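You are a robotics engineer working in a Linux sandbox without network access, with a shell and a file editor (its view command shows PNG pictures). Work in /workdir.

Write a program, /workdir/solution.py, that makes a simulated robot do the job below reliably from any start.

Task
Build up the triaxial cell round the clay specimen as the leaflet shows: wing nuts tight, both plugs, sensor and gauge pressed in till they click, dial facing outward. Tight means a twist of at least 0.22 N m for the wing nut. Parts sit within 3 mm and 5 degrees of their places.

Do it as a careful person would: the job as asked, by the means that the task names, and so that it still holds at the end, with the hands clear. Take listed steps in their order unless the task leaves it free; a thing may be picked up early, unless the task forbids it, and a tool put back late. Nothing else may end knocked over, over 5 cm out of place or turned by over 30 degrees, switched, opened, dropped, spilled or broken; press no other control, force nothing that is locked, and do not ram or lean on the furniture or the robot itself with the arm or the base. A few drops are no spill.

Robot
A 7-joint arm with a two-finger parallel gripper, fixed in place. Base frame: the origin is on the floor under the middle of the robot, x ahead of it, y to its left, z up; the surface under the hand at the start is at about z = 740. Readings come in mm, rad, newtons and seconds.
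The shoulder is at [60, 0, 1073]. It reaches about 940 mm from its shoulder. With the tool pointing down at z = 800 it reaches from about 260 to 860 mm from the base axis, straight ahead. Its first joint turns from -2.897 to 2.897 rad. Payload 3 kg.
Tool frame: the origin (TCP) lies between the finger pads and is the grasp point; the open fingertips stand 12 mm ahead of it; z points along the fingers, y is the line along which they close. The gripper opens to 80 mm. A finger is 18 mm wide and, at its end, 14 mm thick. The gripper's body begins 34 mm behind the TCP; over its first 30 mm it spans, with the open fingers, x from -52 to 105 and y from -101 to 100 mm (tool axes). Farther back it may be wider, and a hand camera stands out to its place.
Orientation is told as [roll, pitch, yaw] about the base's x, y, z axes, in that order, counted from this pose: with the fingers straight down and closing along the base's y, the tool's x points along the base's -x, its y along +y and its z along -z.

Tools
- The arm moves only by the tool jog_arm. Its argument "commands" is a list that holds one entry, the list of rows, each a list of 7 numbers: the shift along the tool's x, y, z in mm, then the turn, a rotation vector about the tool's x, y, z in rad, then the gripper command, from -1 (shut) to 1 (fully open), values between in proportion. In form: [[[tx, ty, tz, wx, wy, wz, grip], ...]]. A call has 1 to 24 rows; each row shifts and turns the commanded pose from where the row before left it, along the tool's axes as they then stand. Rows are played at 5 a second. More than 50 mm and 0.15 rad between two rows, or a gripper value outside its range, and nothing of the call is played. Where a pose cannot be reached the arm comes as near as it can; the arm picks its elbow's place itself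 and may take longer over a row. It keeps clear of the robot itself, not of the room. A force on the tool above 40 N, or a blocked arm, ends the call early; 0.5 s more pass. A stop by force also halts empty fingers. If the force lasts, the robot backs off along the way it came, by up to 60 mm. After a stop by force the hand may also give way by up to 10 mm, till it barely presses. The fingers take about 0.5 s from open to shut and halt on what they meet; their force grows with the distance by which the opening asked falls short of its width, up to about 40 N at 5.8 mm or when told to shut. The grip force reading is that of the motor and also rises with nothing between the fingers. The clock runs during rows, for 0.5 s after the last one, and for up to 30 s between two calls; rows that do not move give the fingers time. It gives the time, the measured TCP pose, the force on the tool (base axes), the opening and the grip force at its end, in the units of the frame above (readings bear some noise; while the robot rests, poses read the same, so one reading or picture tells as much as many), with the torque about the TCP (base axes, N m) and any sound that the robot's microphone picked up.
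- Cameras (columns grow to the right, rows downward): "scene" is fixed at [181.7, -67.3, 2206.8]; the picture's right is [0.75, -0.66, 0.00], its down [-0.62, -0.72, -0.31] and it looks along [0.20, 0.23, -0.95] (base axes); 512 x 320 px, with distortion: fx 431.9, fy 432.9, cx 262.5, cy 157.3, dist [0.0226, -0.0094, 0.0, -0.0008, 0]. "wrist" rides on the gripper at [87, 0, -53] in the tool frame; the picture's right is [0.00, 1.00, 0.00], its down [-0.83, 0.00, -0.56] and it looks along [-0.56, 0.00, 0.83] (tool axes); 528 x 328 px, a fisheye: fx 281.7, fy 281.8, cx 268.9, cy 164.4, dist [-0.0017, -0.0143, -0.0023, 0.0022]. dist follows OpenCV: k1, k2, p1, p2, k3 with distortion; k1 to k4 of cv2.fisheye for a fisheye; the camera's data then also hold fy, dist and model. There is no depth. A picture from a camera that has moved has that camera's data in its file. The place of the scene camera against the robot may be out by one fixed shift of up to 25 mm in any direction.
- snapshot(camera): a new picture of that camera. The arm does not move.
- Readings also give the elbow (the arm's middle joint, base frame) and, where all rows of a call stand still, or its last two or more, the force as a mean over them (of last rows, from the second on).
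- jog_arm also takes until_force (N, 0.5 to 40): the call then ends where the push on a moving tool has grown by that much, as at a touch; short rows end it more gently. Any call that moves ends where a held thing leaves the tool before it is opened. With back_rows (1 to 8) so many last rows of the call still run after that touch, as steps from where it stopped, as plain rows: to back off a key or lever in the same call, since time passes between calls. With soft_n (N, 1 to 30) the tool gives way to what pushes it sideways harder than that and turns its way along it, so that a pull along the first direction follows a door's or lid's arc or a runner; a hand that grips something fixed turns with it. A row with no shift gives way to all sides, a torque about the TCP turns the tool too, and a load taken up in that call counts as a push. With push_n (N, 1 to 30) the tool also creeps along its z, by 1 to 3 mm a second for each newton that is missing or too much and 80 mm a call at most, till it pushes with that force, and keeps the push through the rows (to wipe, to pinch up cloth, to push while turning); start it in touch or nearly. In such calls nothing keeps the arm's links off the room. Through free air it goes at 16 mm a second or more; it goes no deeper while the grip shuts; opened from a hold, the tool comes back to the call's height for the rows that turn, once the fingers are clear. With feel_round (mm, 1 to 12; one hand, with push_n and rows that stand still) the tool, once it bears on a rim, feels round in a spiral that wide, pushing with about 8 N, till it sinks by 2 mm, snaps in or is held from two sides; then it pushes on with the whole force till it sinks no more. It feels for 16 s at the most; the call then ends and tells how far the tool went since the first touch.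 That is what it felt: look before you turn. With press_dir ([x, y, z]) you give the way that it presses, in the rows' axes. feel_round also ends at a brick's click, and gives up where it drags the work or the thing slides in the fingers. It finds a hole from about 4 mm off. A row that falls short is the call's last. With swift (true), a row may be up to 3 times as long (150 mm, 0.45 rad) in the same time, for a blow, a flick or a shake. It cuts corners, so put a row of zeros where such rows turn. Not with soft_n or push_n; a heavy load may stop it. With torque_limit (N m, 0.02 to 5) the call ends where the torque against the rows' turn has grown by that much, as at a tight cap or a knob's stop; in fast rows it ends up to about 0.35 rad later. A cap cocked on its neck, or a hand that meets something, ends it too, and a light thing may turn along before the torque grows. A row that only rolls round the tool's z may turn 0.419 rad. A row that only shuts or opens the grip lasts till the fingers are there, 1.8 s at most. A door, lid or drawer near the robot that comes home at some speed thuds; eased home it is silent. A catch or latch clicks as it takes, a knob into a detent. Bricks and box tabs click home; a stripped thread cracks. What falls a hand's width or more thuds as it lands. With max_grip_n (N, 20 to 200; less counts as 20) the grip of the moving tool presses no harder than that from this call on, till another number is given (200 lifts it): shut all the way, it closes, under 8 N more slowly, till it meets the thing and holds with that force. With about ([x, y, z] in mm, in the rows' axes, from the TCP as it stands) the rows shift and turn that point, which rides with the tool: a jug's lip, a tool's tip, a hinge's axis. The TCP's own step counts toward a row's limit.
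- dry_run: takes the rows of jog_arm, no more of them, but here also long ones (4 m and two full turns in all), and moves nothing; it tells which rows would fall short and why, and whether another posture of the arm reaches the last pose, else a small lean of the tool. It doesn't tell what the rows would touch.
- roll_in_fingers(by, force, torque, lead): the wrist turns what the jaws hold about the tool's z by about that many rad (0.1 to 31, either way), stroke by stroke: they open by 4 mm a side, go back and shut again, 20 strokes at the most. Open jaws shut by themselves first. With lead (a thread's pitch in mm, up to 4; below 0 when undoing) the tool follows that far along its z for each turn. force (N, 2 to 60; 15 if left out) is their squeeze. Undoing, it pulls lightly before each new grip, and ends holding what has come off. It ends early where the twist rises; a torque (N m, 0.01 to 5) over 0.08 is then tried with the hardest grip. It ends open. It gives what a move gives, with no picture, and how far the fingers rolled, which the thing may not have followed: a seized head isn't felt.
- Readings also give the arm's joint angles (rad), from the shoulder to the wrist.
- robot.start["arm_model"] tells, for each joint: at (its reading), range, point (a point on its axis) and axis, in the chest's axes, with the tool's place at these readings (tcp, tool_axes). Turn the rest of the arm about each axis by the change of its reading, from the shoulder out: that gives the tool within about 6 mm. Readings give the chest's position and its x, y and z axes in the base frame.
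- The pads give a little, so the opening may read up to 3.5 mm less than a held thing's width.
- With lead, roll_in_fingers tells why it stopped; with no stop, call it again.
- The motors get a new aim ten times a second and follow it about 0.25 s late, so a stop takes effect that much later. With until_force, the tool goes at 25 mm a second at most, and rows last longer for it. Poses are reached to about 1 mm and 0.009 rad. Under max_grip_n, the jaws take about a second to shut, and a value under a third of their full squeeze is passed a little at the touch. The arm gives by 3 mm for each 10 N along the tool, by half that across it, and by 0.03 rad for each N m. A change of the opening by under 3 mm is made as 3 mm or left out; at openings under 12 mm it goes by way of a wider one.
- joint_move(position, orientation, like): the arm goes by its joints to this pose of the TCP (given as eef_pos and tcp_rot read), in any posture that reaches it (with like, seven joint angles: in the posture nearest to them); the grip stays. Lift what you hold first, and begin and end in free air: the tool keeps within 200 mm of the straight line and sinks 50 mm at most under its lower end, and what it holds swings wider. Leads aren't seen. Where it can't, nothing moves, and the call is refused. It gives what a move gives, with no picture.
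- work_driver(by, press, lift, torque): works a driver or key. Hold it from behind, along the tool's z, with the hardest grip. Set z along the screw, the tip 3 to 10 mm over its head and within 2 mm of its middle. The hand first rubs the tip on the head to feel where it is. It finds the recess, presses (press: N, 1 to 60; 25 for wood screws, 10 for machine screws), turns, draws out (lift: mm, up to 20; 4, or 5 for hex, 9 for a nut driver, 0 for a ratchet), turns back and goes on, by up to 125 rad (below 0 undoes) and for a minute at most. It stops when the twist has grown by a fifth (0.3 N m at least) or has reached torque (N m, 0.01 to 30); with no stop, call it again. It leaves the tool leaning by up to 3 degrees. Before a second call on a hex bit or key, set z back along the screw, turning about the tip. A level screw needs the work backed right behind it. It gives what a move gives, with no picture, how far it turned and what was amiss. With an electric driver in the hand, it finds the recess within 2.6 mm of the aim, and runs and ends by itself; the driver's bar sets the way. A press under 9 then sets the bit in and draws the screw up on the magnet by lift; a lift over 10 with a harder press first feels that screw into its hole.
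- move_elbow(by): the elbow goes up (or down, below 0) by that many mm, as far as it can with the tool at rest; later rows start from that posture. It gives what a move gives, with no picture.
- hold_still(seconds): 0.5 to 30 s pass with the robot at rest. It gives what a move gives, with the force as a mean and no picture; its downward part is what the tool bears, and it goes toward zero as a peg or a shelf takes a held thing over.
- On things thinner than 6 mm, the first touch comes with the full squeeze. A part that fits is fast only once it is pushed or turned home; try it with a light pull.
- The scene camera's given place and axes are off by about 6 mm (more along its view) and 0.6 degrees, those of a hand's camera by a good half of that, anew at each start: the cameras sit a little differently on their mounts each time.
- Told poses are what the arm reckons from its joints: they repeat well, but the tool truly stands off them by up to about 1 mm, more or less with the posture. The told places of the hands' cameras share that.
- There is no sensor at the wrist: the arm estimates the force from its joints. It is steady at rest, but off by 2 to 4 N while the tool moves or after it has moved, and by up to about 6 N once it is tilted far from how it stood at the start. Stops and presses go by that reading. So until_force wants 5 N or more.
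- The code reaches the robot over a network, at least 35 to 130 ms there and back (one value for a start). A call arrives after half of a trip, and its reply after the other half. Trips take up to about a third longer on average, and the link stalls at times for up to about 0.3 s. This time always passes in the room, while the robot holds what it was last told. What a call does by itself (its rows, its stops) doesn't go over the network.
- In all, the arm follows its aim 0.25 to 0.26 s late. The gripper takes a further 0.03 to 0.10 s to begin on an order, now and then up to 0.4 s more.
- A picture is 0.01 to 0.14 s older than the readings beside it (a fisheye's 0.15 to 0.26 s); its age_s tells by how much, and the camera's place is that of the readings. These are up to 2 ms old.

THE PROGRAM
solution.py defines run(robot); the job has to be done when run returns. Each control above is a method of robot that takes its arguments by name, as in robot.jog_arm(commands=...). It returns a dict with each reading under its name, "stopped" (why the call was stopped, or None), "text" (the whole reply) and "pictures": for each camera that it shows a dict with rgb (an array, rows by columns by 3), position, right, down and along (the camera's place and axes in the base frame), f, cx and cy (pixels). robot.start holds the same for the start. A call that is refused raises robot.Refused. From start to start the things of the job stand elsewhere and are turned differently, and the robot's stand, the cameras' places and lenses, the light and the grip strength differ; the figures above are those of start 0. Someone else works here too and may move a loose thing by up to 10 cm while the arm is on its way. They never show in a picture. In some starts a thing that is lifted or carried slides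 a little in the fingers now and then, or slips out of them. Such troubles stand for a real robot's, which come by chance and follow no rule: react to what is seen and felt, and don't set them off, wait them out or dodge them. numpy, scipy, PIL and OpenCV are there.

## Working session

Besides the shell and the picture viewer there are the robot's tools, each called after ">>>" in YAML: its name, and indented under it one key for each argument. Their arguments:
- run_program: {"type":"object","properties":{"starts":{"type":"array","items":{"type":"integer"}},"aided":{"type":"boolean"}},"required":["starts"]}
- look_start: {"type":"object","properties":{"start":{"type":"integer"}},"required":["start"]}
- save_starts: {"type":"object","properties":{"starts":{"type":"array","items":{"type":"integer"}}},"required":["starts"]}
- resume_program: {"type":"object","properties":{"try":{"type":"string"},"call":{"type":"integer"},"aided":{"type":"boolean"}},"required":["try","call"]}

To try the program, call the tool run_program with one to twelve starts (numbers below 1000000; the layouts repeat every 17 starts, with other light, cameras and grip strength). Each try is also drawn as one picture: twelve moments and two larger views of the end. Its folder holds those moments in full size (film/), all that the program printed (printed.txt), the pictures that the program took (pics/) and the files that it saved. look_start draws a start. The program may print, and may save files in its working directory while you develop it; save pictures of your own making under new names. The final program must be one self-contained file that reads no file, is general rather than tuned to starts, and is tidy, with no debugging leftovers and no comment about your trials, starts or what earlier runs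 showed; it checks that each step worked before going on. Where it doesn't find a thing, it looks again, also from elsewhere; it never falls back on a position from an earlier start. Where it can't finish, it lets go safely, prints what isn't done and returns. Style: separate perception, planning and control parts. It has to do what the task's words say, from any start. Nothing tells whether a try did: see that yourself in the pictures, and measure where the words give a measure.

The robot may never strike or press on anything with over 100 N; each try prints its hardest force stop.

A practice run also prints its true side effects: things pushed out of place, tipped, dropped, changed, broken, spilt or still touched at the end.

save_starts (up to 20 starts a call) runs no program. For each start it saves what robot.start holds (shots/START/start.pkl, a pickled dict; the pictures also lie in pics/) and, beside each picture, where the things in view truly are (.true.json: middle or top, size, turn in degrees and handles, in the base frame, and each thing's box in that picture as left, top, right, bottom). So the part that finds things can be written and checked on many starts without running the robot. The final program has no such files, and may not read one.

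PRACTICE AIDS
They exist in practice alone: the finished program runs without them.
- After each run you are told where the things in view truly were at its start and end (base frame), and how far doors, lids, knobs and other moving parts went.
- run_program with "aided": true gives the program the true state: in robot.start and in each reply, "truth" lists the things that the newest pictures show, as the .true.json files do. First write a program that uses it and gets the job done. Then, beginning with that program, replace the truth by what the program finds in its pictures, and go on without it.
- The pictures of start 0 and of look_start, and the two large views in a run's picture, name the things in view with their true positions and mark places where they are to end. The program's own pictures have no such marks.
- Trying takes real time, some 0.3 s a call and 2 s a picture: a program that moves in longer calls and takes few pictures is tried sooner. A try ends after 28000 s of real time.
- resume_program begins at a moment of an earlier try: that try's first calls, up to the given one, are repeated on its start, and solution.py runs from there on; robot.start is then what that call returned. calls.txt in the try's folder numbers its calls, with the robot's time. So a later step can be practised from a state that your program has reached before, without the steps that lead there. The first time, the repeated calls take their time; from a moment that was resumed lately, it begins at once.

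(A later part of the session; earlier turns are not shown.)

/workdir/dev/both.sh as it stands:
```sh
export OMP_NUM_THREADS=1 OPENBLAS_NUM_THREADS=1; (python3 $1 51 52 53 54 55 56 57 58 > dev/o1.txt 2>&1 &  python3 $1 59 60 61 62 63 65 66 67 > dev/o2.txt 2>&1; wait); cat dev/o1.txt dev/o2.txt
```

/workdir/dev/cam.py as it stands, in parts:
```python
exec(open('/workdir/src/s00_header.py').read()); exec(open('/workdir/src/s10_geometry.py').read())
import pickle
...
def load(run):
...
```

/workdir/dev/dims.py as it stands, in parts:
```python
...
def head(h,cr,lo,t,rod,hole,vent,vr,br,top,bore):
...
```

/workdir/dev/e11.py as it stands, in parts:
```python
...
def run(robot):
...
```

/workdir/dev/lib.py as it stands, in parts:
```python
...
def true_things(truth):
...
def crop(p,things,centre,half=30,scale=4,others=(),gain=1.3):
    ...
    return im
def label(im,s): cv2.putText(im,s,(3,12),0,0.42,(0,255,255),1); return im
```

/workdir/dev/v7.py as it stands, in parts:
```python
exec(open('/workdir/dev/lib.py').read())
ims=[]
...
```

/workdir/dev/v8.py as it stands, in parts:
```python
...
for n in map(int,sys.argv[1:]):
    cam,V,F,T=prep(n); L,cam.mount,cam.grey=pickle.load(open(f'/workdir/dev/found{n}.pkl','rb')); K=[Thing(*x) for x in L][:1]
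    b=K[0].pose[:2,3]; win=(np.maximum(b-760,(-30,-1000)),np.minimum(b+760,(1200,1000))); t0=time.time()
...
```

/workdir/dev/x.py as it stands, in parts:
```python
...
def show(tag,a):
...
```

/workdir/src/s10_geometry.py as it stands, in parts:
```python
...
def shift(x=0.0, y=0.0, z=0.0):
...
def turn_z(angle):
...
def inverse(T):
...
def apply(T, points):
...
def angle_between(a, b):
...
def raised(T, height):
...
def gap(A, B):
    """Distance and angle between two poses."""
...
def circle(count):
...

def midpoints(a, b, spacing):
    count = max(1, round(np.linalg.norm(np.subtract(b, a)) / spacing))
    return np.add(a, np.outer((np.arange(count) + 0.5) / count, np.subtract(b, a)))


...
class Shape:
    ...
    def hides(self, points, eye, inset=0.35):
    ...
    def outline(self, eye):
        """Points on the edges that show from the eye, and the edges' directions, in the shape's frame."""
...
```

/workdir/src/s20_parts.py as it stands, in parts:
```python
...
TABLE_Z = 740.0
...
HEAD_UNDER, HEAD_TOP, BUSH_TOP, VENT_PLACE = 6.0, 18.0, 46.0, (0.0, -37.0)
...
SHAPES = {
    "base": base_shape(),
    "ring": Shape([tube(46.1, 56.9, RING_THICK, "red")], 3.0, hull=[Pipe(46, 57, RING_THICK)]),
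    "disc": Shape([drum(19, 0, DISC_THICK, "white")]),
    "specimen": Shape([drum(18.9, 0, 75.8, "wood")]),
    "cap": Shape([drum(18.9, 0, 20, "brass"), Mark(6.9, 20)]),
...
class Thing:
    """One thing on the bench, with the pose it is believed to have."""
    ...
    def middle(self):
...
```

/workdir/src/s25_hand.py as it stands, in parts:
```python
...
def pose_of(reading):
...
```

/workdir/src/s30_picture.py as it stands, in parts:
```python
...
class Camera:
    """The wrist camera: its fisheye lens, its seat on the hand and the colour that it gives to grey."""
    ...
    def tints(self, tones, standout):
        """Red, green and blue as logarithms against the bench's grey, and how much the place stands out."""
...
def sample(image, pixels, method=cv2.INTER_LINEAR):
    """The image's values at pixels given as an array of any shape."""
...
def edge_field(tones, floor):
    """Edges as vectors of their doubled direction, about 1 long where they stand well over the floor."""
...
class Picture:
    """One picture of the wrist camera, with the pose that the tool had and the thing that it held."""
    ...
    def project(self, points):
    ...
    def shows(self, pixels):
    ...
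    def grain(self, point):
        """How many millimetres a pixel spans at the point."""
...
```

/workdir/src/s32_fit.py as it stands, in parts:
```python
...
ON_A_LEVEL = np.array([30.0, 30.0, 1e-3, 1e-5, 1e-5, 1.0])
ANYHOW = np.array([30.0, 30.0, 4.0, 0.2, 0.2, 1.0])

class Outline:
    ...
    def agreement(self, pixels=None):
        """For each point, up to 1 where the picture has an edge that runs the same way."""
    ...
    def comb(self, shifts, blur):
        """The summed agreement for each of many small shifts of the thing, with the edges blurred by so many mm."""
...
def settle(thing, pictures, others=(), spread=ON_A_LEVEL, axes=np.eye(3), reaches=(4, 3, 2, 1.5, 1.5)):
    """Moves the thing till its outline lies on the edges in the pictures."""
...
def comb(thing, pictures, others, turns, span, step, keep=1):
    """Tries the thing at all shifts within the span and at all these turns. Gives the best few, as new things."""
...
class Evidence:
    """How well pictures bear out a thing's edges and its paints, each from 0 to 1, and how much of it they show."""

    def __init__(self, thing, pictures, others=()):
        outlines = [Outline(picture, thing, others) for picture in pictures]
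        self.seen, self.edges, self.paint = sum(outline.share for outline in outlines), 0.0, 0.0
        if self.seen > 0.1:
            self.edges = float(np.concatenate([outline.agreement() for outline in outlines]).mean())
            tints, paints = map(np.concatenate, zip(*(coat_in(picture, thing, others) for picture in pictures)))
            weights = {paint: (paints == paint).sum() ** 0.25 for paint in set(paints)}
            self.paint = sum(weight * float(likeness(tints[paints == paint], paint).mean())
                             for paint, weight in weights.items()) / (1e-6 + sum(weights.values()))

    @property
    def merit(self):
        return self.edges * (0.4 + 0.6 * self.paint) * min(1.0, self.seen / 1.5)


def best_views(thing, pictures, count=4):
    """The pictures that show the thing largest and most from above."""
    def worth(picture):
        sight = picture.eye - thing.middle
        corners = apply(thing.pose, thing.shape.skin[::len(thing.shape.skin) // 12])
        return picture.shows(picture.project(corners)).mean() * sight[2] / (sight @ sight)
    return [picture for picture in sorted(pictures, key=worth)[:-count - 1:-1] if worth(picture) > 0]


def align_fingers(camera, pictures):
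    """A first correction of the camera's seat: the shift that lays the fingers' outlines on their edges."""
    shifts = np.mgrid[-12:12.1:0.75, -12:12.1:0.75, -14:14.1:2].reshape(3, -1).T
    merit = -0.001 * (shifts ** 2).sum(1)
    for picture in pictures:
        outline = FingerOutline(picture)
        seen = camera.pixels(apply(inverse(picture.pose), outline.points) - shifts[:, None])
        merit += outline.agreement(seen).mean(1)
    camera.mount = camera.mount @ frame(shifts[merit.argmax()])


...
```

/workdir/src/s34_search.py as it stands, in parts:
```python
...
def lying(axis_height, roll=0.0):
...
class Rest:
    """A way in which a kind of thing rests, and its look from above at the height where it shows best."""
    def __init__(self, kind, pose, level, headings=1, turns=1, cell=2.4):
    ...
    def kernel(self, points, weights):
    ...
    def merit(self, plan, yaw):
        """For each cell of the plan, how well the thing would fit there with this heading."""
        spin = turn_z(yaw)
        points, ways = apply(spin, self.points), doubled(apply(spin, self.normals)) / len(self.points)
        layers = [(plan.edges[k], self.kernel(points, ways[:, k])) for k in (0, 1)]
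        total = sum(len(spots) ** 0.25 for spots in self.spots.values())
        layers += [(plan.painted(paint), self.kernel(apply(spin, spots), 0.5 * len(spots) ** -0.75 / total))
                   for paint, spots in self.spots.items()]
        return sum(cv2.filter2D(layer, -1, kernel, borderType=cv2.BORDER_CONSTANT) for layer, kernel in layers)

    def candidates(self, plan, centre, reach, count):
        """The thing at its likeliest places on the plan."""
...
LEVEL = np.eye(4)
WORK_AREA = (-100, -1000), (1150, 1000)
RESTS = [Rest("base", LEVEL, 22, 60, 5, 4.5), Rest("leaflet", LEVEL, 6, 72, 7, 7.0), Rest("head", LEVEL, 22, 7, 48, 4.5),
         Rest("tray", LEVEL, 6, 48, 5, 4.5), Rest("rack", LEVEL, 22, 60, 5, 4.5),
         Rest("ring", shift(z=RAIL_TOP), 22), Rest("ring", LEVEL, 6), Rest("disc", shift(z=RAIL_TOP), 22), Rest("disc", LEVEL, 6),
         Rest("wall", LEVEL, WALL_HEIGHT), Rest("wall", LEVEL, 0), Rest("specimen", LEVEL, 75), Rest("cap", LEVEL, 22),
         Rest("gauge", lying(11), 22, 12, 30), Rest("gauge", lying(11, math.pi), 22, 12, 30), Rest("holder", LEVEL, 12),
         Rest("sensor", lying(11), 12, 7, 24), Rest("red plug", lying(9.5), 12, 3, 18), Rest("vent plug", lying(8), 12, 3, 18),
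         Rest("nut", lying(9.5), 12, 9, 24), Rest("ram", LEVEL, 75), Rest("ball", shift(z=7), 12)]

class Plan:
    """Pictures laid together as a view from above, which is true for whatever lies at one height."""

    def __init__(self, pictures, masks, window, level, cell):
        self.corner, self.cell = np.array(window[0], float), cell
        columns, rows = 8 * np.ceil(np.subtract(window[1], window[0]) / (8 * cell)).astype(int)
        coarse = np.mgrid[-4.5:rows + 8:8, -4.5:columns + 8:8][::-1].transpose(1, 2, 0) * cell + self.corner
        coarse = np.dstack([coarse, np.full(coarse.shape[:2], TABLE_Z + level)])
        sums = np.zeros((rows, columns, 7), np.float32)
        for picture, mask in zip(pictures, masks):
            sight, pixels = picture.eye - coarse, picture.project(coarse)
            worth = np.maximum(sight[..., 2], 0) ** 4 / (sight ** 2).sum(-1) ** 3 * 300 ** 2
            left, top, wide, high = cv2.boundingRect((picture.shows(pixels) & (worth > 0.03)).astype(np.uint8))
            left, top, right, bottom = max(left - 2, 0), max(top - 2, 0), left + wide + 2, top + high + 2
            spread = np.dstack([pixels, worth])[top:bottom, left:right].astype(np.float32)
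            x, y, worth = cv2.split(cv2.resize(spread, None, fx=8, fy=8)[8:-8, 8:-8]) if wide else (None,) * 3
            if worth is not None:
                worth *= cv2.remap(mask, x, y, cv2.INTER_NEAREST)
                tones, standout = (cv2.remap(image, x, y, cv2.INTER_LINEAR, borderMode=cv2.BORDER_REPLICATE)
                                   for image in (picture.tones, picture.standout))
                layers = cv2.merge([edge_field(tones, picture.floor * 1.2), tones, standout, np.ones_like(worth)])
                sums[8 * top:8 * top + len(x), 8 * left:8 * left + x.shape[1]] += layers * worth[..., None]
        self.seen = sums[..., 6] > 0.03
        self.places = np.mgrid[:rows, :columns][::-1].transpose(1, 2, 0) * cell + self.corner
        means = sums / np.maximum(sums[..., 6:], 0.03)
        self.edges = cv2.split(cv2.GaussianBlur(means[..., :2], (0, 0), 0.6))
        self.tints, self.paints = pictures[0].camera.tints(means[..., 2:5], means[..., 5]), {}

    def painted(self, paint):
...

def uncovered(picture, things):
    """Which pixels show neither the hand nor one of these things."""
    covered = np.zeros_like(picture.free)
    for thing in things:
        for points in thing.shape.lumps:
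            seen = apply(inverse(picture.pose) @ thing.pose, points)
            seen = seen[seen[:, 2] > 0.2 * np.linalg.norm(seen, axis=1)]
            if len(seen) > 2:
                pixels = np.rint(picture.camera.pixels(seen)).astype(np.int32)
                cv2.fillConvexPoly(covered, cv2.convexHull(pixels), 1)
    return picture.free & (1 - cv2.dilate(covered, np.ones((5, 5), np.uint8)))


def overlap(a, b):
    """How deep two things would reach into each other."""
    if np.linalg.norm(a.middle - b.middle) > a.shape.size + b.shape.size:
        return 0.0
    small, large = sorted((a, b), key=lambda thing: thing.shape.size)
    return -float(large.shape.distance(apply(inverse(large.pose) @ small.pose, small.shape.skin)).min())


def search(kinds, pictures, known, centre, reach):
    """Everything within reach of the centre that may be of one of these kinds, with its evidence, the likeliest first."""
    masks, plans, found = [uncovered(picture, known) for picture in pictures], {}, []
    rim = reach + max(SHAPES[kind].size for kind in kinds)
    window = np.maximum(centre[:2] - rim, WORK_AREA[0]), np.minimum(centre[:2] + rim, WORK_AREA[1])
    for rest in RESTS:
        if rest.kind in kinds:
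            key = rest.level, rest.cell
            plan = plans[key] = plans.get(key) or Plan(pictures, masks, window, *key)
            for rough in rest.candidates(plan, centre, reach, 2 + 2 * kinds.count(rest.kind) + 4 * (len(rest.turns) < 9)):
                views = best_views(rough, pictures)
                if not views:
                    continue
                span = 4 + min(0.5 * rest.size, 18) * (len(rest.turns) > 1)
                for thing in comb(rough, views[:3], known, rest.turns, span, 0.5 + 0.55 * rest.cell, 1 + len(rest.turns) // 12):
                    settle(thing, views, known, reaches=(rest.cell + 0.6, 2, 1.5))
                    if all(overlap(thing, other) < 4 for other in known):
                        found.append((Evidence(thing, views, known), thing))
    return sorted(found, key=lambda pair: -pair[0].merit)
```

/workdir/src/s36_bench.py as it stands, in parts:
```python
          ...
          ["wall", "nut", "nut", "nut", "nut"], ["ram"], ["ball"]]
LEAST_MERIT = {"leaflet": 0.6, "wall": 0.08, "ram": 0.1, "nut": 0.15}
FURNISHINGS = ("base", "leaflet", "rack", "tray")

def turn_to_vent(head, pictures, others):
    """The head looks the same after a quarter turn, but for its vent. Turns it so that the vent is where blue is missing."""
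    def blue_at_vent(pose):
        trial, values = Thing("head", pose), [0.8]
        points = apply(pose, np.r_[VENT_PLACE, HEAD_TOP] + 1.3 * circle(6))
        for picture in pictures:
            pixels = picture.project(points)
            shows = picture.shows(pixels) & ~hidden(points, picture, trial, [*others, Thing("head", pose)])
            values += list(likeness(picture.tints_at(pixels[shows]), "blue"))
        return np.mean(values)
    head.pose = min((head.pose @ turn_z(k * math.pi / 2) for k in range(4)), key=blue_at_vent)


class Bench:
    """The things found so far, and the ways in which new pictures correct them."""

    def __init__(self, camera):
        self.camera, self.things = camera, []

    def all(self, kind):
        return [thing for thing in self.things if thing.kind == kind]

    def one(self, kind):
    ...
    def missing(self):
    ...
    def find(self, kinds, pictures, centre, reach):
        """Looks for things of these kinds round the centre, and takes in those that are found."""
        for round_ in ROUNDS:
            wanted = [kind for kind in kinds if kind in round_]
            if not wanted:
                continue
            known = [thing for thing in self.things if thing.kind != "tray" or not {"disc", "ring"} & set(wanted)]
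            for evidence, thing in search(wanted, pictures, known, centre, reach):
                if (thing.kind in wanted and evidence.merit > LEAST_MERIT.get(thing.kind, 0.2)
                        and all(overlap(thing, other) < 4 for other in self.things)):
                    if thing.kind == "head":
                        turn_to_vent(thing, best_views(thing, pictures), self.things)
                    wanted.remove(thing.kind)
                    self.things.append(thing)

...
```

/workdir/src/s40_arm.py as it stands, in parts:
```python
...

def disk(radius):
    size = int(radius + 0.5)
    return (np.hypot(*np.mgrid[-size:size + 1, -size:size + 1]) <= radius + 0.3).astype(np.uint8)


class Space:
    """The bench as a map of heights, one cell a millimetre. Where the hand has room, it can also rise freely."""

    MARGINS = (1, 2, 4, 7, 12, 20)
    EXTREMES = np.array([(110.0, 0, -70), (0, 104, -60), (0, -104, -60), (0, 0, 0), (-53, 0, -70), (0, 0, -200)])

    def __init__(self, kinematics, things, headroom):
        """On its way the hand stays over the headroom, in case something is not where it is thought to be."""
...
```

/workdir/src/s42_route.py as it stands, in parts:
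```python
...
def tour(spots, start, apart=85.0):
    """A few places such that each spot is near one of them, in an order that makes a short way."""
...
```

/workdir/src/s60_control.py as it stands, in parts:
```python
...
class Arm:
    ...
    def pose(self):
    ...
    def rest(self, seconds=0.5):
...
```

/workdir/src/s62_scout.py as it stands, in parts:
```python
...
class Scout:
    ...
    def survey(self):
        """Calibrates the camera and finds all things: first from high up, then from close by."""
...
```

```bash
cd /workdir
cat >> dev/lib.py <<'E'
def tour_of(n):
    d=pickle.load(open(sorted(glob.glob(f'/workdir/runs/*_start{n}/tour.pkl'))[-1],'rb'))
    cam=Camera(d['start']['pictures']['wrist'],pose_of(d['start'])); cam.mount,cam.grey=d['mount'],d['grey']
    b=Bench(cam); b.things=[Thing(*x) for x in d['things']]
    return b,[Picture(cam,*x) for x in d['pictures']],[Picture(cam,*x) for x in d['fingers']],d['start']
def truth_of(n):
    if n==64:
        L=[('cell base',397,402,837,-46),('red sealing ring',159,434,759,0),('porous disc',33,480,760,0),('porous disc',74,538,760,0),('clay specimen',645,231,778,0),('brass loading cap',215,289,750,0),('steel ball',327,153,747,0),('clear cell wall',272,554,812,0),('blue cell head',175,784,763,-82),('loading ram',486,299,778,0),('wing nut',609,279,749,-92),('wing nut',453,90,749,-3),('wing nut',527,107,749,-14),('wing nut',609,-49,749,-88),('yellow vent plug',361,119,748,-42),('blue pressure sensor',563,36,751,164),('pressure gauge',725,66,751,5)]
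        return true_things([dict(name=a,centre=(x,y,z),yaw=w,tilt=90*any(k in a for k in('nut','plug','sensor','gauge'))) for a,x,y,z,w in L])
    return true_things(pickle.load(open(glob.glob(f'/workdir/runs/*_start{n}/survey.pkl')[0],'rb'))[1])
def miss(t,T):
    c=[o for o in T if o.kind==t.kind]
    if not c: return None
    o=min(c,key=lambda o:np.linalg.norm((o.middle-t.middle)[:2]))
    ang=gap(o.pose,t.pose)[1] if t.kind in('head','base') else angle_between(o.pose[:3,2],t.pose[:3,2])
    return np.linalg.norm((o.middle-t.middle)[:2]),math.degrees(ang)
E
sed -i 's/51 52 53 54 55 56 57 58 >/51 52 53 54 55 56 57 58 64 >/' dev/both.sh
python3 - <<'E'
p='/workdir/src/s34_search.py'; s=open(p).read()
old=s[s.index("def uncovered("):s.index("def overlap(")]
new='''def uncovered(picture, things, level):
    """Which pixels show neither the hand nor one of these things, where it would hide what lies at this level."""
    covered = np.zeros_like(picture.free)
    for thing in things:
        for lump in thing.shape.lumps:
            points = apply(thing.pose, lump)
            seen = apply(inverse(picture.pose), points[points[:, 2] > TABLE_Z + level - 30])
            seen = seen[seen[:, 2] > 0.2 * np.linalg.norm(seen, axis=1)]
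            if len(seen) > 2:
                pixels = np.rint(picture.camera.pixels(seen)).astype(np.int32)
                cv2.fillConvexPoly(covered, cv2.convexHull(pixels), 1)
    return picture.free & (1 - cv2.dilate(covered, np.ones((5, 5), np.uint8)))


'''
s=s.replace(old,new)
s=s.replace("    masks, plans, found = [uncovered(picture, known) for picture in pictures], {}, []\n","    plans, found = {}, []\n")
s=s.replace("Plan(pictures, masks, window, *key)","Plan(pictures, known, window, *key)")
s=s.replace("def __init__(self, pictures, masks, window, level, cell):","def __init__(self, pictures, known, window, level, cell):")
s=s.replace("for picture, mask in zip(pictures, masks):","for picture in pictures:")
old=s[s.index("            left, top, right, bottom = max("):s.index("        self.seen = sums")]
new='''            if not wide:
                continue
            left, top, right, bottom = max(left - 2, 0), max(top - 2, 0), left + wide + 2, top + high + 2
            spread = np.dstack([pixels, worth])[top:bottom, left:right].astype(np.float32)
            x, y, worth = cv2.split(cv2.resize(spread, None, fx=8, fy=8)[8:-8, 8:-8])
            worth *= cv2.remap(uncovered(picture, known, level), x, y, cv2.INTER_NEAREST)
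            tones, standout = (cv2.remap(image, x, y, cv2.INTER_LINEAR, borderMode=cv2.BORDER_REPLICATE)
                               for image in (picture.tones, picture.standout))
            layers = cv2.merge([edge_field(tones, picture.floor * 1.2), tones, standout, np.ones_like(worth)])
            sums[8 * top:8 * top + len(x), 8 * left:8 * left + x.shape[1]] += layers * worth[..., None]
'''
s=s.replace(old,new); open(p,'w').write(s)
E
cat > dev/v9.py <<'E'
exec(open('/workdir/dev/lib.py').read())
_search=search; LOG=[]
def search(*a):
    r=_search(*a); LOG.extend(r); return r
for n in map(int,sys.argv[1:]):
    b,P,F,start=tour_of(n); T=truth_of(n); t0=time.time(); LOG.clear()
    b.things=[t for t in b.things if t.kind in FURNISHINGS]
    b.find(b.missing(),P,b.one('base').pose[:3,3],700)
    out=[]
    for e,t in LOG:
        m=miss(t,T)
        if t in b.things:
            if t.kind in('ring','disc','cap','holder','specimen') and m and m[0]<2 and e.merit>0.6: continue
            out.append(f'{t.kind[:4]} {e.merit*100:.0f}'+('' if m is None or (m[0]<2.5 and m[1]<6) else f'[X {m[0]:.0f}mm {m[1]:.0f}d]'))
        elif all(overlap(t,o)<4 for o in b.things) and e.merit>0.55*min([v.merit for v,o in LOG if o in b.things and o.kind==t.kind]+[1]): out.append(f'({t.kind[:4]} {e.merit*100:.0f})')
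    print(n,round(time.time()-t0),b.missing() or '',' '.join(out))
    pickle.dump([(t.kind,t.pose) for t in b.things],open(f'/workdir/dev/found{n}.pkl','wb'))
E
bash dev/both.sh dev/v9.py
```

```text
51 23  head 74[X 1mm 180d] (head 72) (head 72) (head 71) hold 70 red  49 vent 48 gaug 45 sens 43 (gaug 40) (vent 33) (gaug 30) (red  28) (gaug 25) nut 44 nut 42 nut 36 nut 28 wall 20 (nut 18) (nut 17) (nut 17) ram 39 ball 44
52 23  head 65[X 1mm 90d] (head 65) (head 64) (head 63) hold 78 gaug 56 red  52 vent 47 (gaug 46) (gaug 46) sens 42 (gaug 36) (vent 36) (red  30) (vent 28) nut 49 nut 44 nut 42 nut 30 wall 26 (nut 19) (nut 19) (nut 18) ram 36 ball 38 (ball 31) (ball 22)
53 22  head 80 (head 78) (head 77) (head 77) hold 72 (disc 50) sens 50 gaug 50[X 1mm 173d] vent 48 (gaug 47) red  46 (gaug 45) (vent 38) (sens 31) (red  30) nut 50 nut 42 nut 35 nut 25[X 0mm 6d] wall 23 (nut 21) (nut 20) (nut 20) (nut 19) (nut 18) (nut 17) (nut 16) (nut 15) ram 29 ball 50 (ball 36)
54 24  head 71[X 1mm 90d] (head 71) (head 69) (head 69) hold 69 gaug 54 vent 50 red  47 (red  47) sens 45 (gaug 41) (gaug 40) (gaug 39) (red  39) (gaug 32) (red  31) (gaug 30) (sens 30) (vent 28) nut 49 nut 47 nut 46 nut 40 (nut 38) wall 24 (nut 23) ram 28 ball 36[X 410mm 0d] (ball 29) (ball 28) (ball 24) (ball 23)
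55 24  head 58[X 1mm 90d] (head 56) (head 56) (head 56) hold 64 gaug 54 red  48 vent 44 (gaug 40) (gaug 39) sens 39 (gaug 35) (vent 33) (red  29) nut 41 nut 32 nut 31 nut 31 (nut 20) (nut 18) wall 17 ram 32 ball 25[X 3mm 0d]
56 21  head 74 (head 72) (head 72) (head 72) hold 75 gaug 59 red  49 vent 48 (gaug 40) (gaug 39) sens 39 (gaug 35) (sens 28) (vent 28) (red  27) nut 54 nut 51 nut 36 nut 33 wall 28 (nut 21) (nut 21) ram 44 ball 41
57 24  head 77[X 0mm 90d] (head 76) (head 75) (head 75) hold 77 gaug 61 vent 57 red  54 (red  53) sens 51 (gaug 46) (gaug 44) (gaug 41) (vent 39) (red  37) nut 45 nut 44 nut 39 nut 39 wall 25 (nut 22) ram 49 ball 33
58 24  head 53 (head 52) (head 52) (head 52) hold 57 gaug 52 red  42 sens 42 vent 39 (gaug 32) (vent 32) (red  26) (sens 25) nut 45 nut 43 nut 40 nut 33 (nut 23) wall 15 ram 38 ball 40 (ball 29) (ball 27)
64 23  head 73[X 0mm 90d] (head 73) (head 71) (head 71) (ring 40) hold 74 sens 66 gaug 57 red  54 (gaug 45) (gaug 44) vent 44 (gaug 38) (vent 30) (vent 26) nut 47 nut 47 nut 45 nut 38 wall 25 (nut 24) ram 39 ball 69
59 23  head 72 (head 72) (head 70) (head 70) red  52 vent 50 hold 48 sens 44[X 1mm 90d] (sens 43) (vent 36) (sens 31) gaug 27 nut 41 nut 39 nut 38 nut 36 wall 22 (wall 22) ram 32 ball 23 (ball 18) (ball 15)
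60 23  head 72[X 1mm 90d] (head 71) (head 70) (head 70) hold 74 vent 57 gaug 56 red  52 sens 49 (gaug 45) (gaug 45) (vent 43) (red  37) (gaug 34) (sens 29) nut 53 nut 50 nut 46 wall 30 (wall 30) nut 22[X 15mm 3d] (nut 18) (nut 18) (nut 17) (nut 16) (nut 13) (nut 13) (nut 13) ram 44 ball 48[X 128mm 0d] (ball 42) (ball 27)
61 22  head 70[X 2mm 180d] (head 69) (head 68) (head 68) hold 68 gaug 58 vent 58 sens 46 (gaug 43) (gaug 43) red  43 (gaug 39) (red  27) (sens 26) nut 48 nut 42 nut 38 nut 31 (nut 19) wall 14 ram 34 ball 32 (ball 27) (ball 26) (ball 21) (ball 18)
62 23  head 74[X 1mm 90d] (head 72) (head 72) (head 72) hold 63 vent 47 red  46 gaug 38[X 3mm 4d] sens 37 (gaug 29) (vent 29) (red  29) (gaug 22) (sens 21) nut 52 nut 47 nut 21[X 10mm 178d] nut 18[X 17mm 19d] (nut 17) (nut 15) wall 15 (nut 15) (nut 12) (nut 12) (nut 12) (nut 11) (nut 11) (nut 11) (nut 10) (nut 10) (nut 10) ram 35 ball 42
63 22  head 73 (head 71) (head 70) (head 70) hold 61 cap 60 gaug 50[X 3mm 4d] red  40 (gaug 40) vent 40 (gaug 39) (vent 32) (gaug 28) (red  25) sens 24 nut 44 nut 37 nut 35 nut 21[X 246mm 25d] (nut 20) (nut 17) (nut 17) (nut 16) (nut 16) (nut 14) (nut 13) wall 12[X 573mm 0d] (nut 12) (wall 11) ram 25 ball 37[X 929mm 0d] (ball 36) (ball 23) (ball 21)
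65 20  head 80 (head 78) (head 77) (head 77) hold 74 vent 55 gaug 50 (disc 49) (disc 47) (gaug 44) (gaug 40) sens 39 red  36 (gaug 35) (gaug 31) (gaug 29) (sens 25) nut 43 nut 40 nut 36 wall 23 nut 22[X 20mm 127d] (nut 21) (nut 17) (nut 16) (nut 16) (nut 16) (nut 16) (nut 15) (nut 14) (nut 12) ram 33 ball 38[X 156mm 0d] (ball 22)
66 23  head 67[X 1mm 90d] (head 65) (head 65) (head 65) hold 59 gaug 53 red  43 (gaug 40) (gaug 40) sens 39 (gaug 36) (red  34) vent 30 (sens 26) (vent 19) nut 51 nut 42 nut 38 nut 25 (nut 19) (nut 15) wall 11 (wall 8) ram 23 ball 42[X 4mm 0d] (ball 26) (ball 24)
67 24  head 75 (head 73) (head 73) (head 73) hold 76 gaug 61 (disc 56) vent 50 (disc 49) (gaug 47) sens 46 (gaug 45) red  41 (gaug 38) (vent 37) (red  28) nut 52 nut 47 nut 44 nut 41 wall 25 (nut 23) ram 35 (ram 20) ball 76
```

```bash
cd /workdir; cat > dev/v10.py <<'E'
exec(open('/workdir/dev/lib.py').read())
ims=[]
for n in (51,52,54,55,57,60,61,66):
    b,P,F,start=tour_of(n); T=truth_of(n); K=[Thing(*x) for x in pickle.load(open(f'/workdir/dev/found{n}.pkl','rb'))]
    h=[t for t in K if t.kind=='head'][0]; th=[t for t in T if t.kind=='head'][0]
    p=best_views(h,P)[0]; im=crop(p,[],h.middle,half=100,scale=1.5); c=p.project(h.middle[None])[0]
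    for t,col in((h,(0,255,0)),(th,(0,0,255))):
        u=(p.project(apply(t.pose,[np.r_[VENT_PLACE,18]]))[0]-c+100)*1.5; cv2.circle(im,tuple(map(int,u)),14 if t is h else 17,col,1)
    ims.append(label(im,str(n)))
cv2.imwrite('dev/a.png',np.vstack([np.hstack(ims[:4]),np.hstack(ims[4:])]))
E
python3 dev/v10.py
```

```text
(no output)
```

View /workdir/dev/a.png

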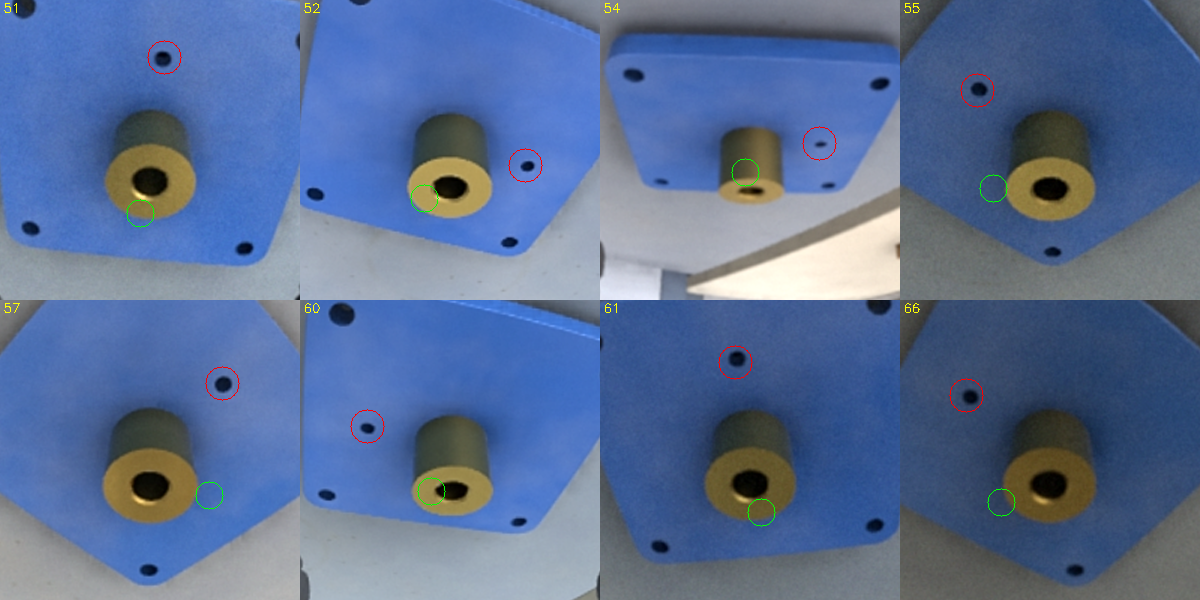

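```bash
cd /workdir; python3 - <<'E'
p='/workdir/src/s36_bench.py'; s=open(p).read()
old=s[s.index("def turn_to_vent("):s.index("class Bench:")]
new='''def turn_to_vent(head, pictures):
    """The head looks the same after a quarter turn, but for its vent. Turns it so that the vent lies on a dark spot."""
    def darkness(pose):
        points = np.r_[VENT_PLACE, HEAD_TOP] + np.vstack([1.2 * circle(8), 5.5 * circle(8)])
        depths = []
        for picture in pictures:
            pixels = picture.project(apply(pose, points))
            if picture.shows(pixels).all() and not head.shape.hides(points, apply(inverse(pose), picture.eye)).any():
                spot, round_it = sample(picture.tones, pixels)[:, 2].reshape(2, -1)
                depths.append(np.sort(round_it)[1] - spot.mean())
        return max(depths, default=0.1)
    head.pose = max((head.pose @ turn_z(k * math.pi / 2) for k in range(4)), key=darkness)


'''
s=s.replace(old,new).replace("turn_to_vent(thing, best_views(thing, pictures), self.things)","turn_to_vent(thing, best_views(thing, pictures))"); open(p,'w').write(s)
E
cat > dev/v10.py <<'E'
exec(open('/workdir/dev/lib.py').read())
ims=[]
BALL={54:(569,82),55:(713,-88),60:None,63:(407,-676),65:(556,-27),66:(667,-120),59:(755,-3),52:(805,178)}
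for n in (54,55,59,60,62,63,65,66):
    b,P,F,start=tour_of(n); T=truth_of(n); K=[Thing(*x) for x in pickle.load(open(f'/workdir/dev/found{n}.pkl','rb'))]
    for t in T:
        if t.kind in('nut','ball','wall','sensor'):
            m=miss(t,K)
            if m is None or m[0]>2.5 or m[1]>8:
                p=best_views(t,P)[0]; h=22/p.grain(t.middle)*(1.5 if t.kind!='wall' else 5)
                ims.append(label(crop(p,[k for k in K if k.kind==t.kind],t.middle,half=h,scale=100.01/h),f'{n} {t.kind} {p.grain(t.middle):.2f} {Evidence(t,best_views(t,P),K).merit:.2f}')[:200,:200])
    for k in K:
        m=miss(k,T)
        if k.kind in('nut','ball','wall') and m and m[0]>30:
            p=best_views(k,P)[0]; h=22/p.grain(k.middle)*(1.5 if k.kind!='wall' else 5)
            ims.append(label(crop(p,[k],k.middle,half=h,scale=100.01/h),f'{n} false {k.kind}')[:200,:200])
while len(ims)%7: ims.append(ims[0]*0)
cv2.imwrite('dev/a.png',np.vstack([np.hstack(ims[i:i+7]) for i in range(0,len(ims),7)]))
E
python3 dev/v10.py
```

```text
(no output)
```

View /workdir/dev/a.png

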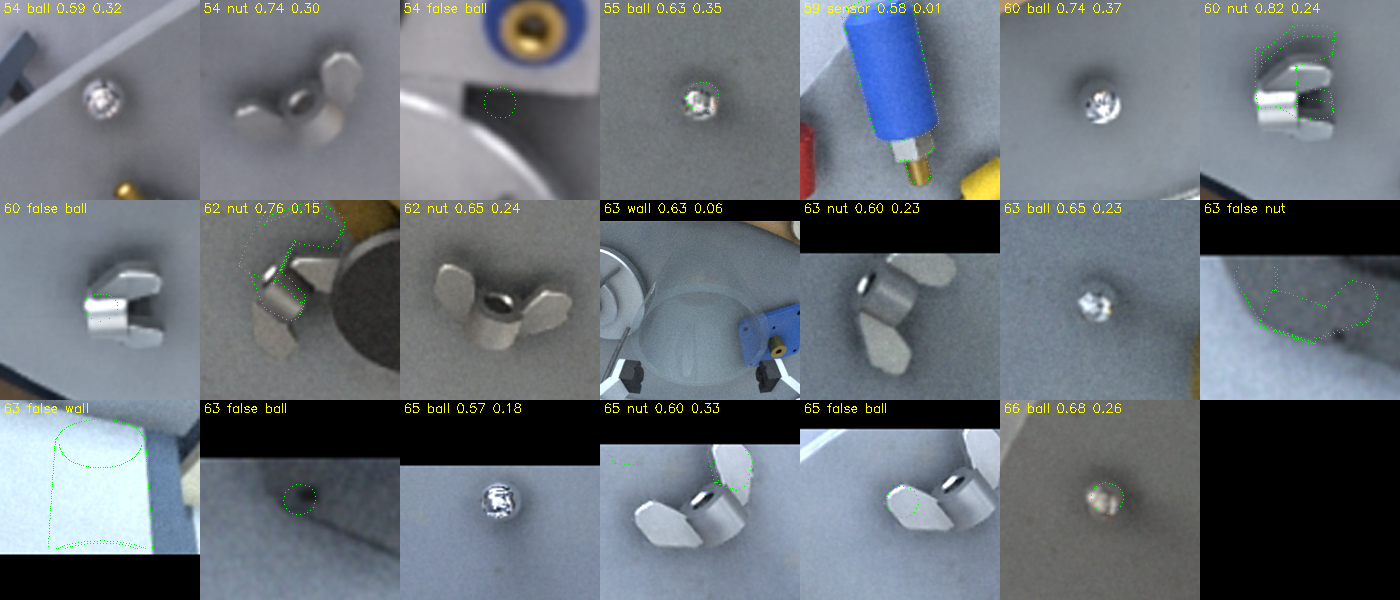

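```bash
cd /workdir; python3 - <<'E'
p='/workdir/src/s32_fit.py'; s=open(p).read()
s=s.replace('''            self.edges = float(np.concatenate([outline.agreement() for outline in outlines]).mean())
''','''            agreement = np.concatenate([outline.agreement() for outline in outlines])
            runs = np.array([run.mean() for run in np.array_split(agreement, 1 + len(agreement) // 8)])
            self.edges = max(0.0, float((np.sign(runs) * np.sqrt(np.abs(runs))).mean())) ** 2
''')
s=s.replace('''    """How well pictures bear out a thing's edges and its paints, each from 0 to 1, and how much of it they show."""
''','''    """How well pictures bear out a thing's edges and its paints, each from 0 to 1, and how much of it they show.

    Faint edges all round count for more than one strong edge.
    """
''')
s=s.replace('''def best_views(''','''def tilted(thing, pictures, others):
    """The thing as it would be if it leaned on something, where the pictures clearly bear that out; else the thing."""
    best, merit = thing, 1.12 * Evidence(thing, pictures, others).merit
    others = [other for other in others if other is not thing]
    for roll in (-0.35, 0.0, 0.35):
        pose = thing.pose @ turn_z(roll)
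        trial = Thing(thing.kind, raised(pose, TABLE_Z - apply(pose, thing.shape.skin)[:, 2].min()))
        trial = comb(trial, pictures[:3], others, (-0.25, 0.0, 0.25), 6, 1.5)[0]
        evidence = Evidence(settle(trial, pictures, others, ANYHOW, reaches=(4, 4, 3, 3, 2, 1.5)), pictures, others)
        lowest = apply(trial.pose, trial.shape.skin)[:, 2].min() - TABLE_Z
        if evidence.merit > merit and abs(lowest) < 2.5 and angle_between(trial.pose[2, :3], thing.pose[2, :3]) > 0.07:
            best, merit = trial, evidence.merit
    return best


def best_views(''')
s=s.replace("ANYHOW = np.array([30.0, 30.0, 4.0, 0.2, 0.2, 1.0])","ANYHOW = np.array([30.0, 30.0, 2.0, 0.3, 0.3, 1.0])")
open(p,'w').write(s)

p='/workdir/src/s34_search.py'; s=open(p).read()
s=s.replace('''Rest("nut", lying(9.5), 12, 9, 24), Rest("ram", LEVEL, 75), Rest("ball", shift(z=7), 12)]''','''Rest("nut", lying(9.5), 12, 16, 24), Rest("ram", LEVEL, 75)]''')
s=s.replace('''        layers = [(plan.edges[k], self.kernel(points, ways[:, k])) for k in (0, 1)]
''','''        layers = [(plan.edges[k], self.kernel(points, ways[:, k])) for k in (0, 1)]
        layers += [(plan.busy, self.kernel(points, 0.3 / len(points)))] * (self.kind == "nut")
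''')
s=s.replace('''        self.tints, self.paints =''','''        self.busy = cv2.magnitude(*self.edges)
        self.tints, self.paints =''')
s=s.replace("span = 4 + min(0.5 * rest.size, 18)","span = 4 + min(0.7 * rest.size, 18)")
s=s.replace('''def search(kinds, pictures, known, centre, reach):
    """Everything within reach of the centre that may be of one of these kinds, with its evidence, the likeliest first."""
    plans, found = {}, []
    rim = reach + max(SHAPES[kind].size for kind in kinds)
    window = np.maximum(centre[:2] - rim, WORK_AREA[0]), np.minimum(centre[:2] + rim, WORK_AREA[1])
''','''def window_round(centre, reach):
    return np.maximum(centre[:2] - reach, WORK_AREA[0]), np.minimum(centre[:2] + reach, WORK_AREA[1])


def search_ball(pictures, known, centre, reach):
    """The polished ball has no outline to speak of. It shows as a small glint with nothing round it."""
    found, cell = [], 0.7 if reach < 50 else 1.5
    plan = Plan(pictures, known, window_round(centre, reach + 25), 9.7, cell)
    glint = plan.painted("steel") * np.clip(plan.tints[..., 1] / 0.1 + 1.5, 0, 1)
    core, halo = (disk(radius / cell).astype(np.float32) for radius in (4.6, 13))
    halo -= np.pad(disk(9 / cell), (len(halo) - len(disk(9 / cell))) // 2)
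    merit = (cv2.filter2D(glint, -1, core / core.sum()) - 1.5 * cv2.filter2D(glint + plan.busy, -1, halo / halo.sum()))
    merit = merit * cv2.filter2D(plan.seen.astype(np.float32), -1, halo / halo.sum())
    merit[np.linalg.norm(plan.places - centre[:2], axis=-1) > reach] = 0
    while len(found) < 3 and merit.max() > 0.05:
        near = np.linalg.norm(plan.places - plan.places[np.unravel_index(merit.argmax(), merit.shape)], axis=-1)
        place = np.average(plan.places[near < 6], axis=0, weights=np.maximum(merit[near < 6] - 0.7 * merit.max(), 0))
        found.append((float(merit.max()), Thing("ball", shift(*place, TABLE_Z + 7))))
        merit[near < 20] = 0
    return found


def search(kinds, pictures, known, centre, reach):
    """Everything within reach of the centre that may be of one of these kinds, with its merit, the likeliest first."""
    if kinds == ["ball"]:
        return search_ball(pictures, known, centre, reach)
    plans, found = {}, []
    window = window_round(centre, reach + max(SHAPES[kind].size for kind in kinds))
''')
s=s.replace("found.append((Evidence(thing, views, known), thing))","found.append((Evidence(thing, views, known).merit, thing))").replace("-pair[0].merit","-pair[0]")
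open(p,'w').write(s)

p='/workdir/src/s40_arm.py'; s=open(p).read()
d=s[s.index("def disk("):s.index("class Space:")]; s=s.replace(d,''); open(p,'w').write(s)
p='/workdir/src/s10_geometry.py'; s=open(p).read()
s=s.replace("def midpoints(",d+"def midpoints("); open(p,'w').write(s)

p='/workdir/src/s36_bench.py'; s=open(p).read()
s=s.replace("for evidence, thing in search(","for merit, thing in search(").replace("evidence.merit > LEAST_MERIT.get(thing.kind, 0.2)","merit > LEAST_MERIT.get(thing.kind, 0.12)")
s=s.replace('LEAST_MERIT = {"leaflet": 0.6, "wall": 0.08, "ram": 0.1, "nut": 0.15}','LEAST_MERIT = {"leaflet": 0.5, "wall": 0.04, "ram": 0.08, "nut": 0.08}')
s=s.replace('''                    wanted.remove(thing.kind)
''','''                    if thing.kind in ("nut", "gauge"):
                        thing.pose = tilted(thing, best_views(thing, pictures), self.things).pose
                    wanted.remove(thing.kind)
''')
open(p,'w').write(s)
E
cat > dev/v9.py <<'E'
exec(open('/workdir/dev/lib.py').read())
_search=search; LOG=[]
def search(*a):
    r=_search(*a); LOG.extend(r); return r
for n in map(int,sys.argv[1:]):
    b,P,F,start=tour_of(n); T=truth_of(n); t0=time.time(); LOG.clear()
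    b.things=[t for t in b.things if t.kind in FURNISHINGS]
    b.find(b.missing(),P,b.one('base').pose[:3,3],700)
    out=[]; said=set()
    for e,t in LOG:
        m=miss(t,T)
        if t in b.things:
            if t.kind in('ring','disc','cap','holder','specimen','head') and (m is None or m[0]<2 and m[1]<3) and e>0.5: continue
            roll=math.degrees(math.acos(min(1,abs(t.pose[2,1])))) if t.kind in('nut','gauge') else 0
            out.append(f'{t.kind[:4]} {e*100:.0f}'+('' if m is None or (m[0]<2.5 and m[1]<6) else f'[X {m[0]:.0f}mm {m[1]:.0f}d]')+(f'~{roll:.0f}' if roll>1 else '')+(f'/{m[0]:.1f}' if t.kind=='ball' and m else ''))
        elif all(overlap(t,o)<4 for o in b.things if o.kind!='gauge' or t.kind!='gauge') and t.kind not in said and t.kind!='head' and e>0.5*min([v for v,o in LOG if o in b.things and o.kind==t.kind]+[1]): out.append(f'({t.kind[:4]} {e*100:.0f})'); said.add(t.kind)
    print(n,round(time.time()-t0),b.missing() or '',' '.join(out))
    pickle.dump([(t.kind,t.pose) for t in b.things],open(f'/workdir/dev/found{n}.pkl','wb'))
E
bash dev/both.sh dev/v9.py
```

```text
51 25  vent 42 red  41 gaug 33 sens 33 (gaug 30) nut 38 nut 34 nut 34 wall 15 nut 10[X 14mm 31d]~6 (nut 9) ram 32 ball 32/1.0
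52 25  red  46 gaug 45 vent 35 sens 35 (gaug 31) (vent 23) nut 44 nut 33 nut 21[X 2mm 8d] wall 21 nut 20[X 486mm 120d]~8 (nut 18) ram 25 ball 36[X 175mm 0d]/175.4 (ball 19)
53 26  gaug 41[X 1mm 173d] sens 41 red  37 vent 37 (gaug 35) (vent 25) nut 42 nut 32 nut 22 wall 18 nut 15[X 9mm 178d] (nut 15) ram 19 ball 50/1.3 (ball 30)
54 25 ['ball'] gaug 43 vent 42 red  40 (red  39) sens 36 (gaug 32) (sens 19) nut 38 nut 35 nut 28 nut 25 wall 18 ram 18
55 23  gaug 42 red  41 vent 32 (gaug 27) sens 27 (vent 22) nut 33 nut 27 nut 26 nut 25 (nut 18) wall 13 ram 22 ball 40/0.7 (ball 24)
56 26  gaug 51 red  40 vent 39 sens 29 (gaug 29) (sens 16) nut 48 nut 44 nut 28 nut 23 wall 22 (nut 13) ram 37 ball 36/0.4
57 26  gaug 53 vent 53 red  46 (red  45) sens 40 (gaug 33) (vent 28) nut 36 nut 32 nut 29 nut 25[X 1mm 8d]~8 wall 20 (nut 13) ram 39 ball 17[X 653mm 0d]/652.6 (ball 9)
58 26  gaug 42 red  34 sens 31 vent 30 (gaug 25) (vent 21) nut 40 nut 38 nut 31[X 1mm 7d]~8 nut 23 (nut 12) wall 11 ram 32 ball 46/1.9
64 26  sens 63 red  50 gaug 47 vent 33 (gaug 31) (vent 17) nut 38 nut 36 nut 29 nut 26 wall 20 (nut 13) ram 27 ball 43/0.7
59 24  red  44 vent 38 hold 38 sens 34[X 1mm 90d] (sens 33) (vent 27) gaug 15~17 nut 36 nut 30 nut 28 nut 26 wall 16 (wall 16) ram 23 ball 16/0.5 (ball 13)
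60 26  vent 49 red  46 gaug 46 sens 39 (vent 35) (gaug 30) (red  28) nut 45 nut 43 nut 42 nut 41 wall 24 (wall 23) (nut 21) ram 38 ball 50/1.9
61 27  vent 51 gaug 45 sens 37 red  30 (gaug 30) nut 39 nut 35~6 nut 31 nut 21 (nut 19) wall 11 ram 27 ball 36/1.8
62 25  red  38 vent 37 sens 29 gaug 27~9 (red  19) (gaug 18) nut 42 nut 37 nut 20 nut 13[X 9mm 178d] (nut 12) wall 11 ram 26 ball 52/1.3
63 23  gaug 39[X 3mm 4d] red  31 vent 26 (gaug 25) (vent 17) sens 14 nut 37 nut 27 nut 24~8 nut 21 (nut 14) wall 7 ram 15 (ram 9) ball 54/2.1
65 25  vent 47 gaug 40 (gaug 31) sens 29 red  27 nut 35 nut 35 nut 29 nut 23 wall 18 (nut 13) ram 27 ball 22[X 648mm 0d]/648.1 (ball 17)
66 26  gaug 44 red  38 (gaug 29) sens 28 (red  26) vent 18 (sens 15) (vent 11) nut 43 nut 33 nut 24 nut 10[X 8mm 177d] wall 7 ram 14 ball 42/1.2
67 27  gaug 52 (disc 49) vent 40 sens 36 (gaug 33) red  31 (vent 25) (sens 19) (red  15) nut 43 nut 35 nut 31[X 2mm 8d]~8 nut 30~6 wall 20 ram 24 (ram 17) ball 30/0.9 (ball 16)
```

```bash
cd /workdir; cat > dev/v11.py <<'E'
exec(open('/workdir/dev/lib.py').read())
ims=[]
for n in map(int,sys.argv[1:]):
    b,P,F,start=tour_of(n); T=truth_of(n); K=[Thing(*x) for x in pickle.load(open(f'/workdir/dev/found{n}.pkl','rb'))]
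    N=[k for k in K if k.kind=='nut']; K=[k for k in K if k.kind not in('nut','ram','ball','wall')]
    rest=[r for r in RESTS if r.kind=='nut'][0]; c=K[0].pose[:3,3]; plan=Plan(P,K,window_round(c,730),rest.level,rest.cell); C=rest.candidates(plan,c,700,10)
    for t in T:
        if t.kind!='nut': continue
        m=miss(t,N)
        if m[0]<2.5 and m[1]<5: continue
        v=best_views(t,P); e0=Evidence(t,v,K).merit; t2=settle(Thing('nut',t.pose),v,K); e1=Evidence(t2,v,K).merit
        d=[np.linalg.norm((x.middle-t.middle)[:2]) for x in C]; k=int(np.argmin(d))
        cs=comb(C[k],v[:3],K,rest.turns,20,1.8,3)
        print(n,t.middle.round(),f'{e0:.2f} {e1:.2f}',np.round(miss(t2,[t]),1),'cand',k,round(d[k]),[np.round(miss(x,[t])).tolist() for x in cs],[round(p.grain(t.middle),2) for p in v])
        for p in v:
            h=30/p.grain(t.middle); ims.append(label(crop(p,[t2],t.middle,half=h,scale=80.01/h),f'{n} {Evidence(t2,[p],K).edges:.2f}')[:160,:160])
while len(ims)%8: ims.append(ims[0]*0)
cv2.imwrite('dev/a.png',np.vstack([np.hstack(ims[i:i+8]) for i in range(0,len(ims),8)]))
E
python3 dev/v11.py 51 52 53 62 66 57 58 67
```

```text
51 [878.  74. 749.] 0.13 0.15 [0.9 0.8] cand 3 19 [[2.0, 6.0], [9.0, 159.0], [10.0, 81.0]] [0.74, 0.81, 1.65, 1.73]
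52 [554.  88. 749.] 0.28 0.37 [1.3 0.4] cand 1 6 [[1.0, 11.0], [12.0, 100.0], [15.0, 130.0]] [0.54, 0.81, 1.41, 1.49]
52 [899. -44. 749.] 0.13 0.16 [1.3 0.6] cand 0 15 [[1.0, 8.0], [17.0, 68.0], [9.0, 82.0]] [0.79, 1.08, 1.67, 1.1]
53 [483.   2. 749.] 0.17 0.15 [0.9 0.9] cand 1 8 [[1.0, 6.0], [5.0, 51.0], [8.0, 24.0]] [0.57, 0.75, 1.31, 1.31]
62 [ 340. -428.  749.] 0.04 0.04 [0.3 1.2] cand 2 2 [[1.0, 3.0], [29.0, 33.0], [15.0, 28.0]] [0.76, 1.46, 1.48, 1.58]
66 [547.  64. 749.] 0.16 0.14 [0.8 0.3] cand 9 4 [[1.0, 3.0], [11.0, 87.0], [7.0, 132.0]] [0.59, 1.41, 1.47, 1.51]
57 [ 788. -170.  749.] 0.21 0.26 [0.9 0.7] cand 1 10 [[2.0, 1.0], [6.0, 166.0], [4.0, 164.0]] [0.69, 0.74, 1.46, 1.57]
58 [516.  75. 749.] 0.28 0.31 [0.5 1.3] cand 0 2 [[2.0, 3.0], [17.0, 78.0], [4.0, 162.0]] [0.6, 1.39, 1.46, 1.47]
67 [ 366. -503.  749.] 0.21 0.35 [1.3 0.9] cand 1 3 [[1.0, 8.0], [6.0, 127.0], [4.0, 172.0]] [0.64, 0.71, 0.77, 1.26]
67 [ 434. -570.  749.] 0.15 0.31 [1.5 0.5] cand 2 4 [[2.0, 4.0], [2.0, 154.0], [5.0, 116.0]] [0.64, 0.78, 0.85, 1.37]
```

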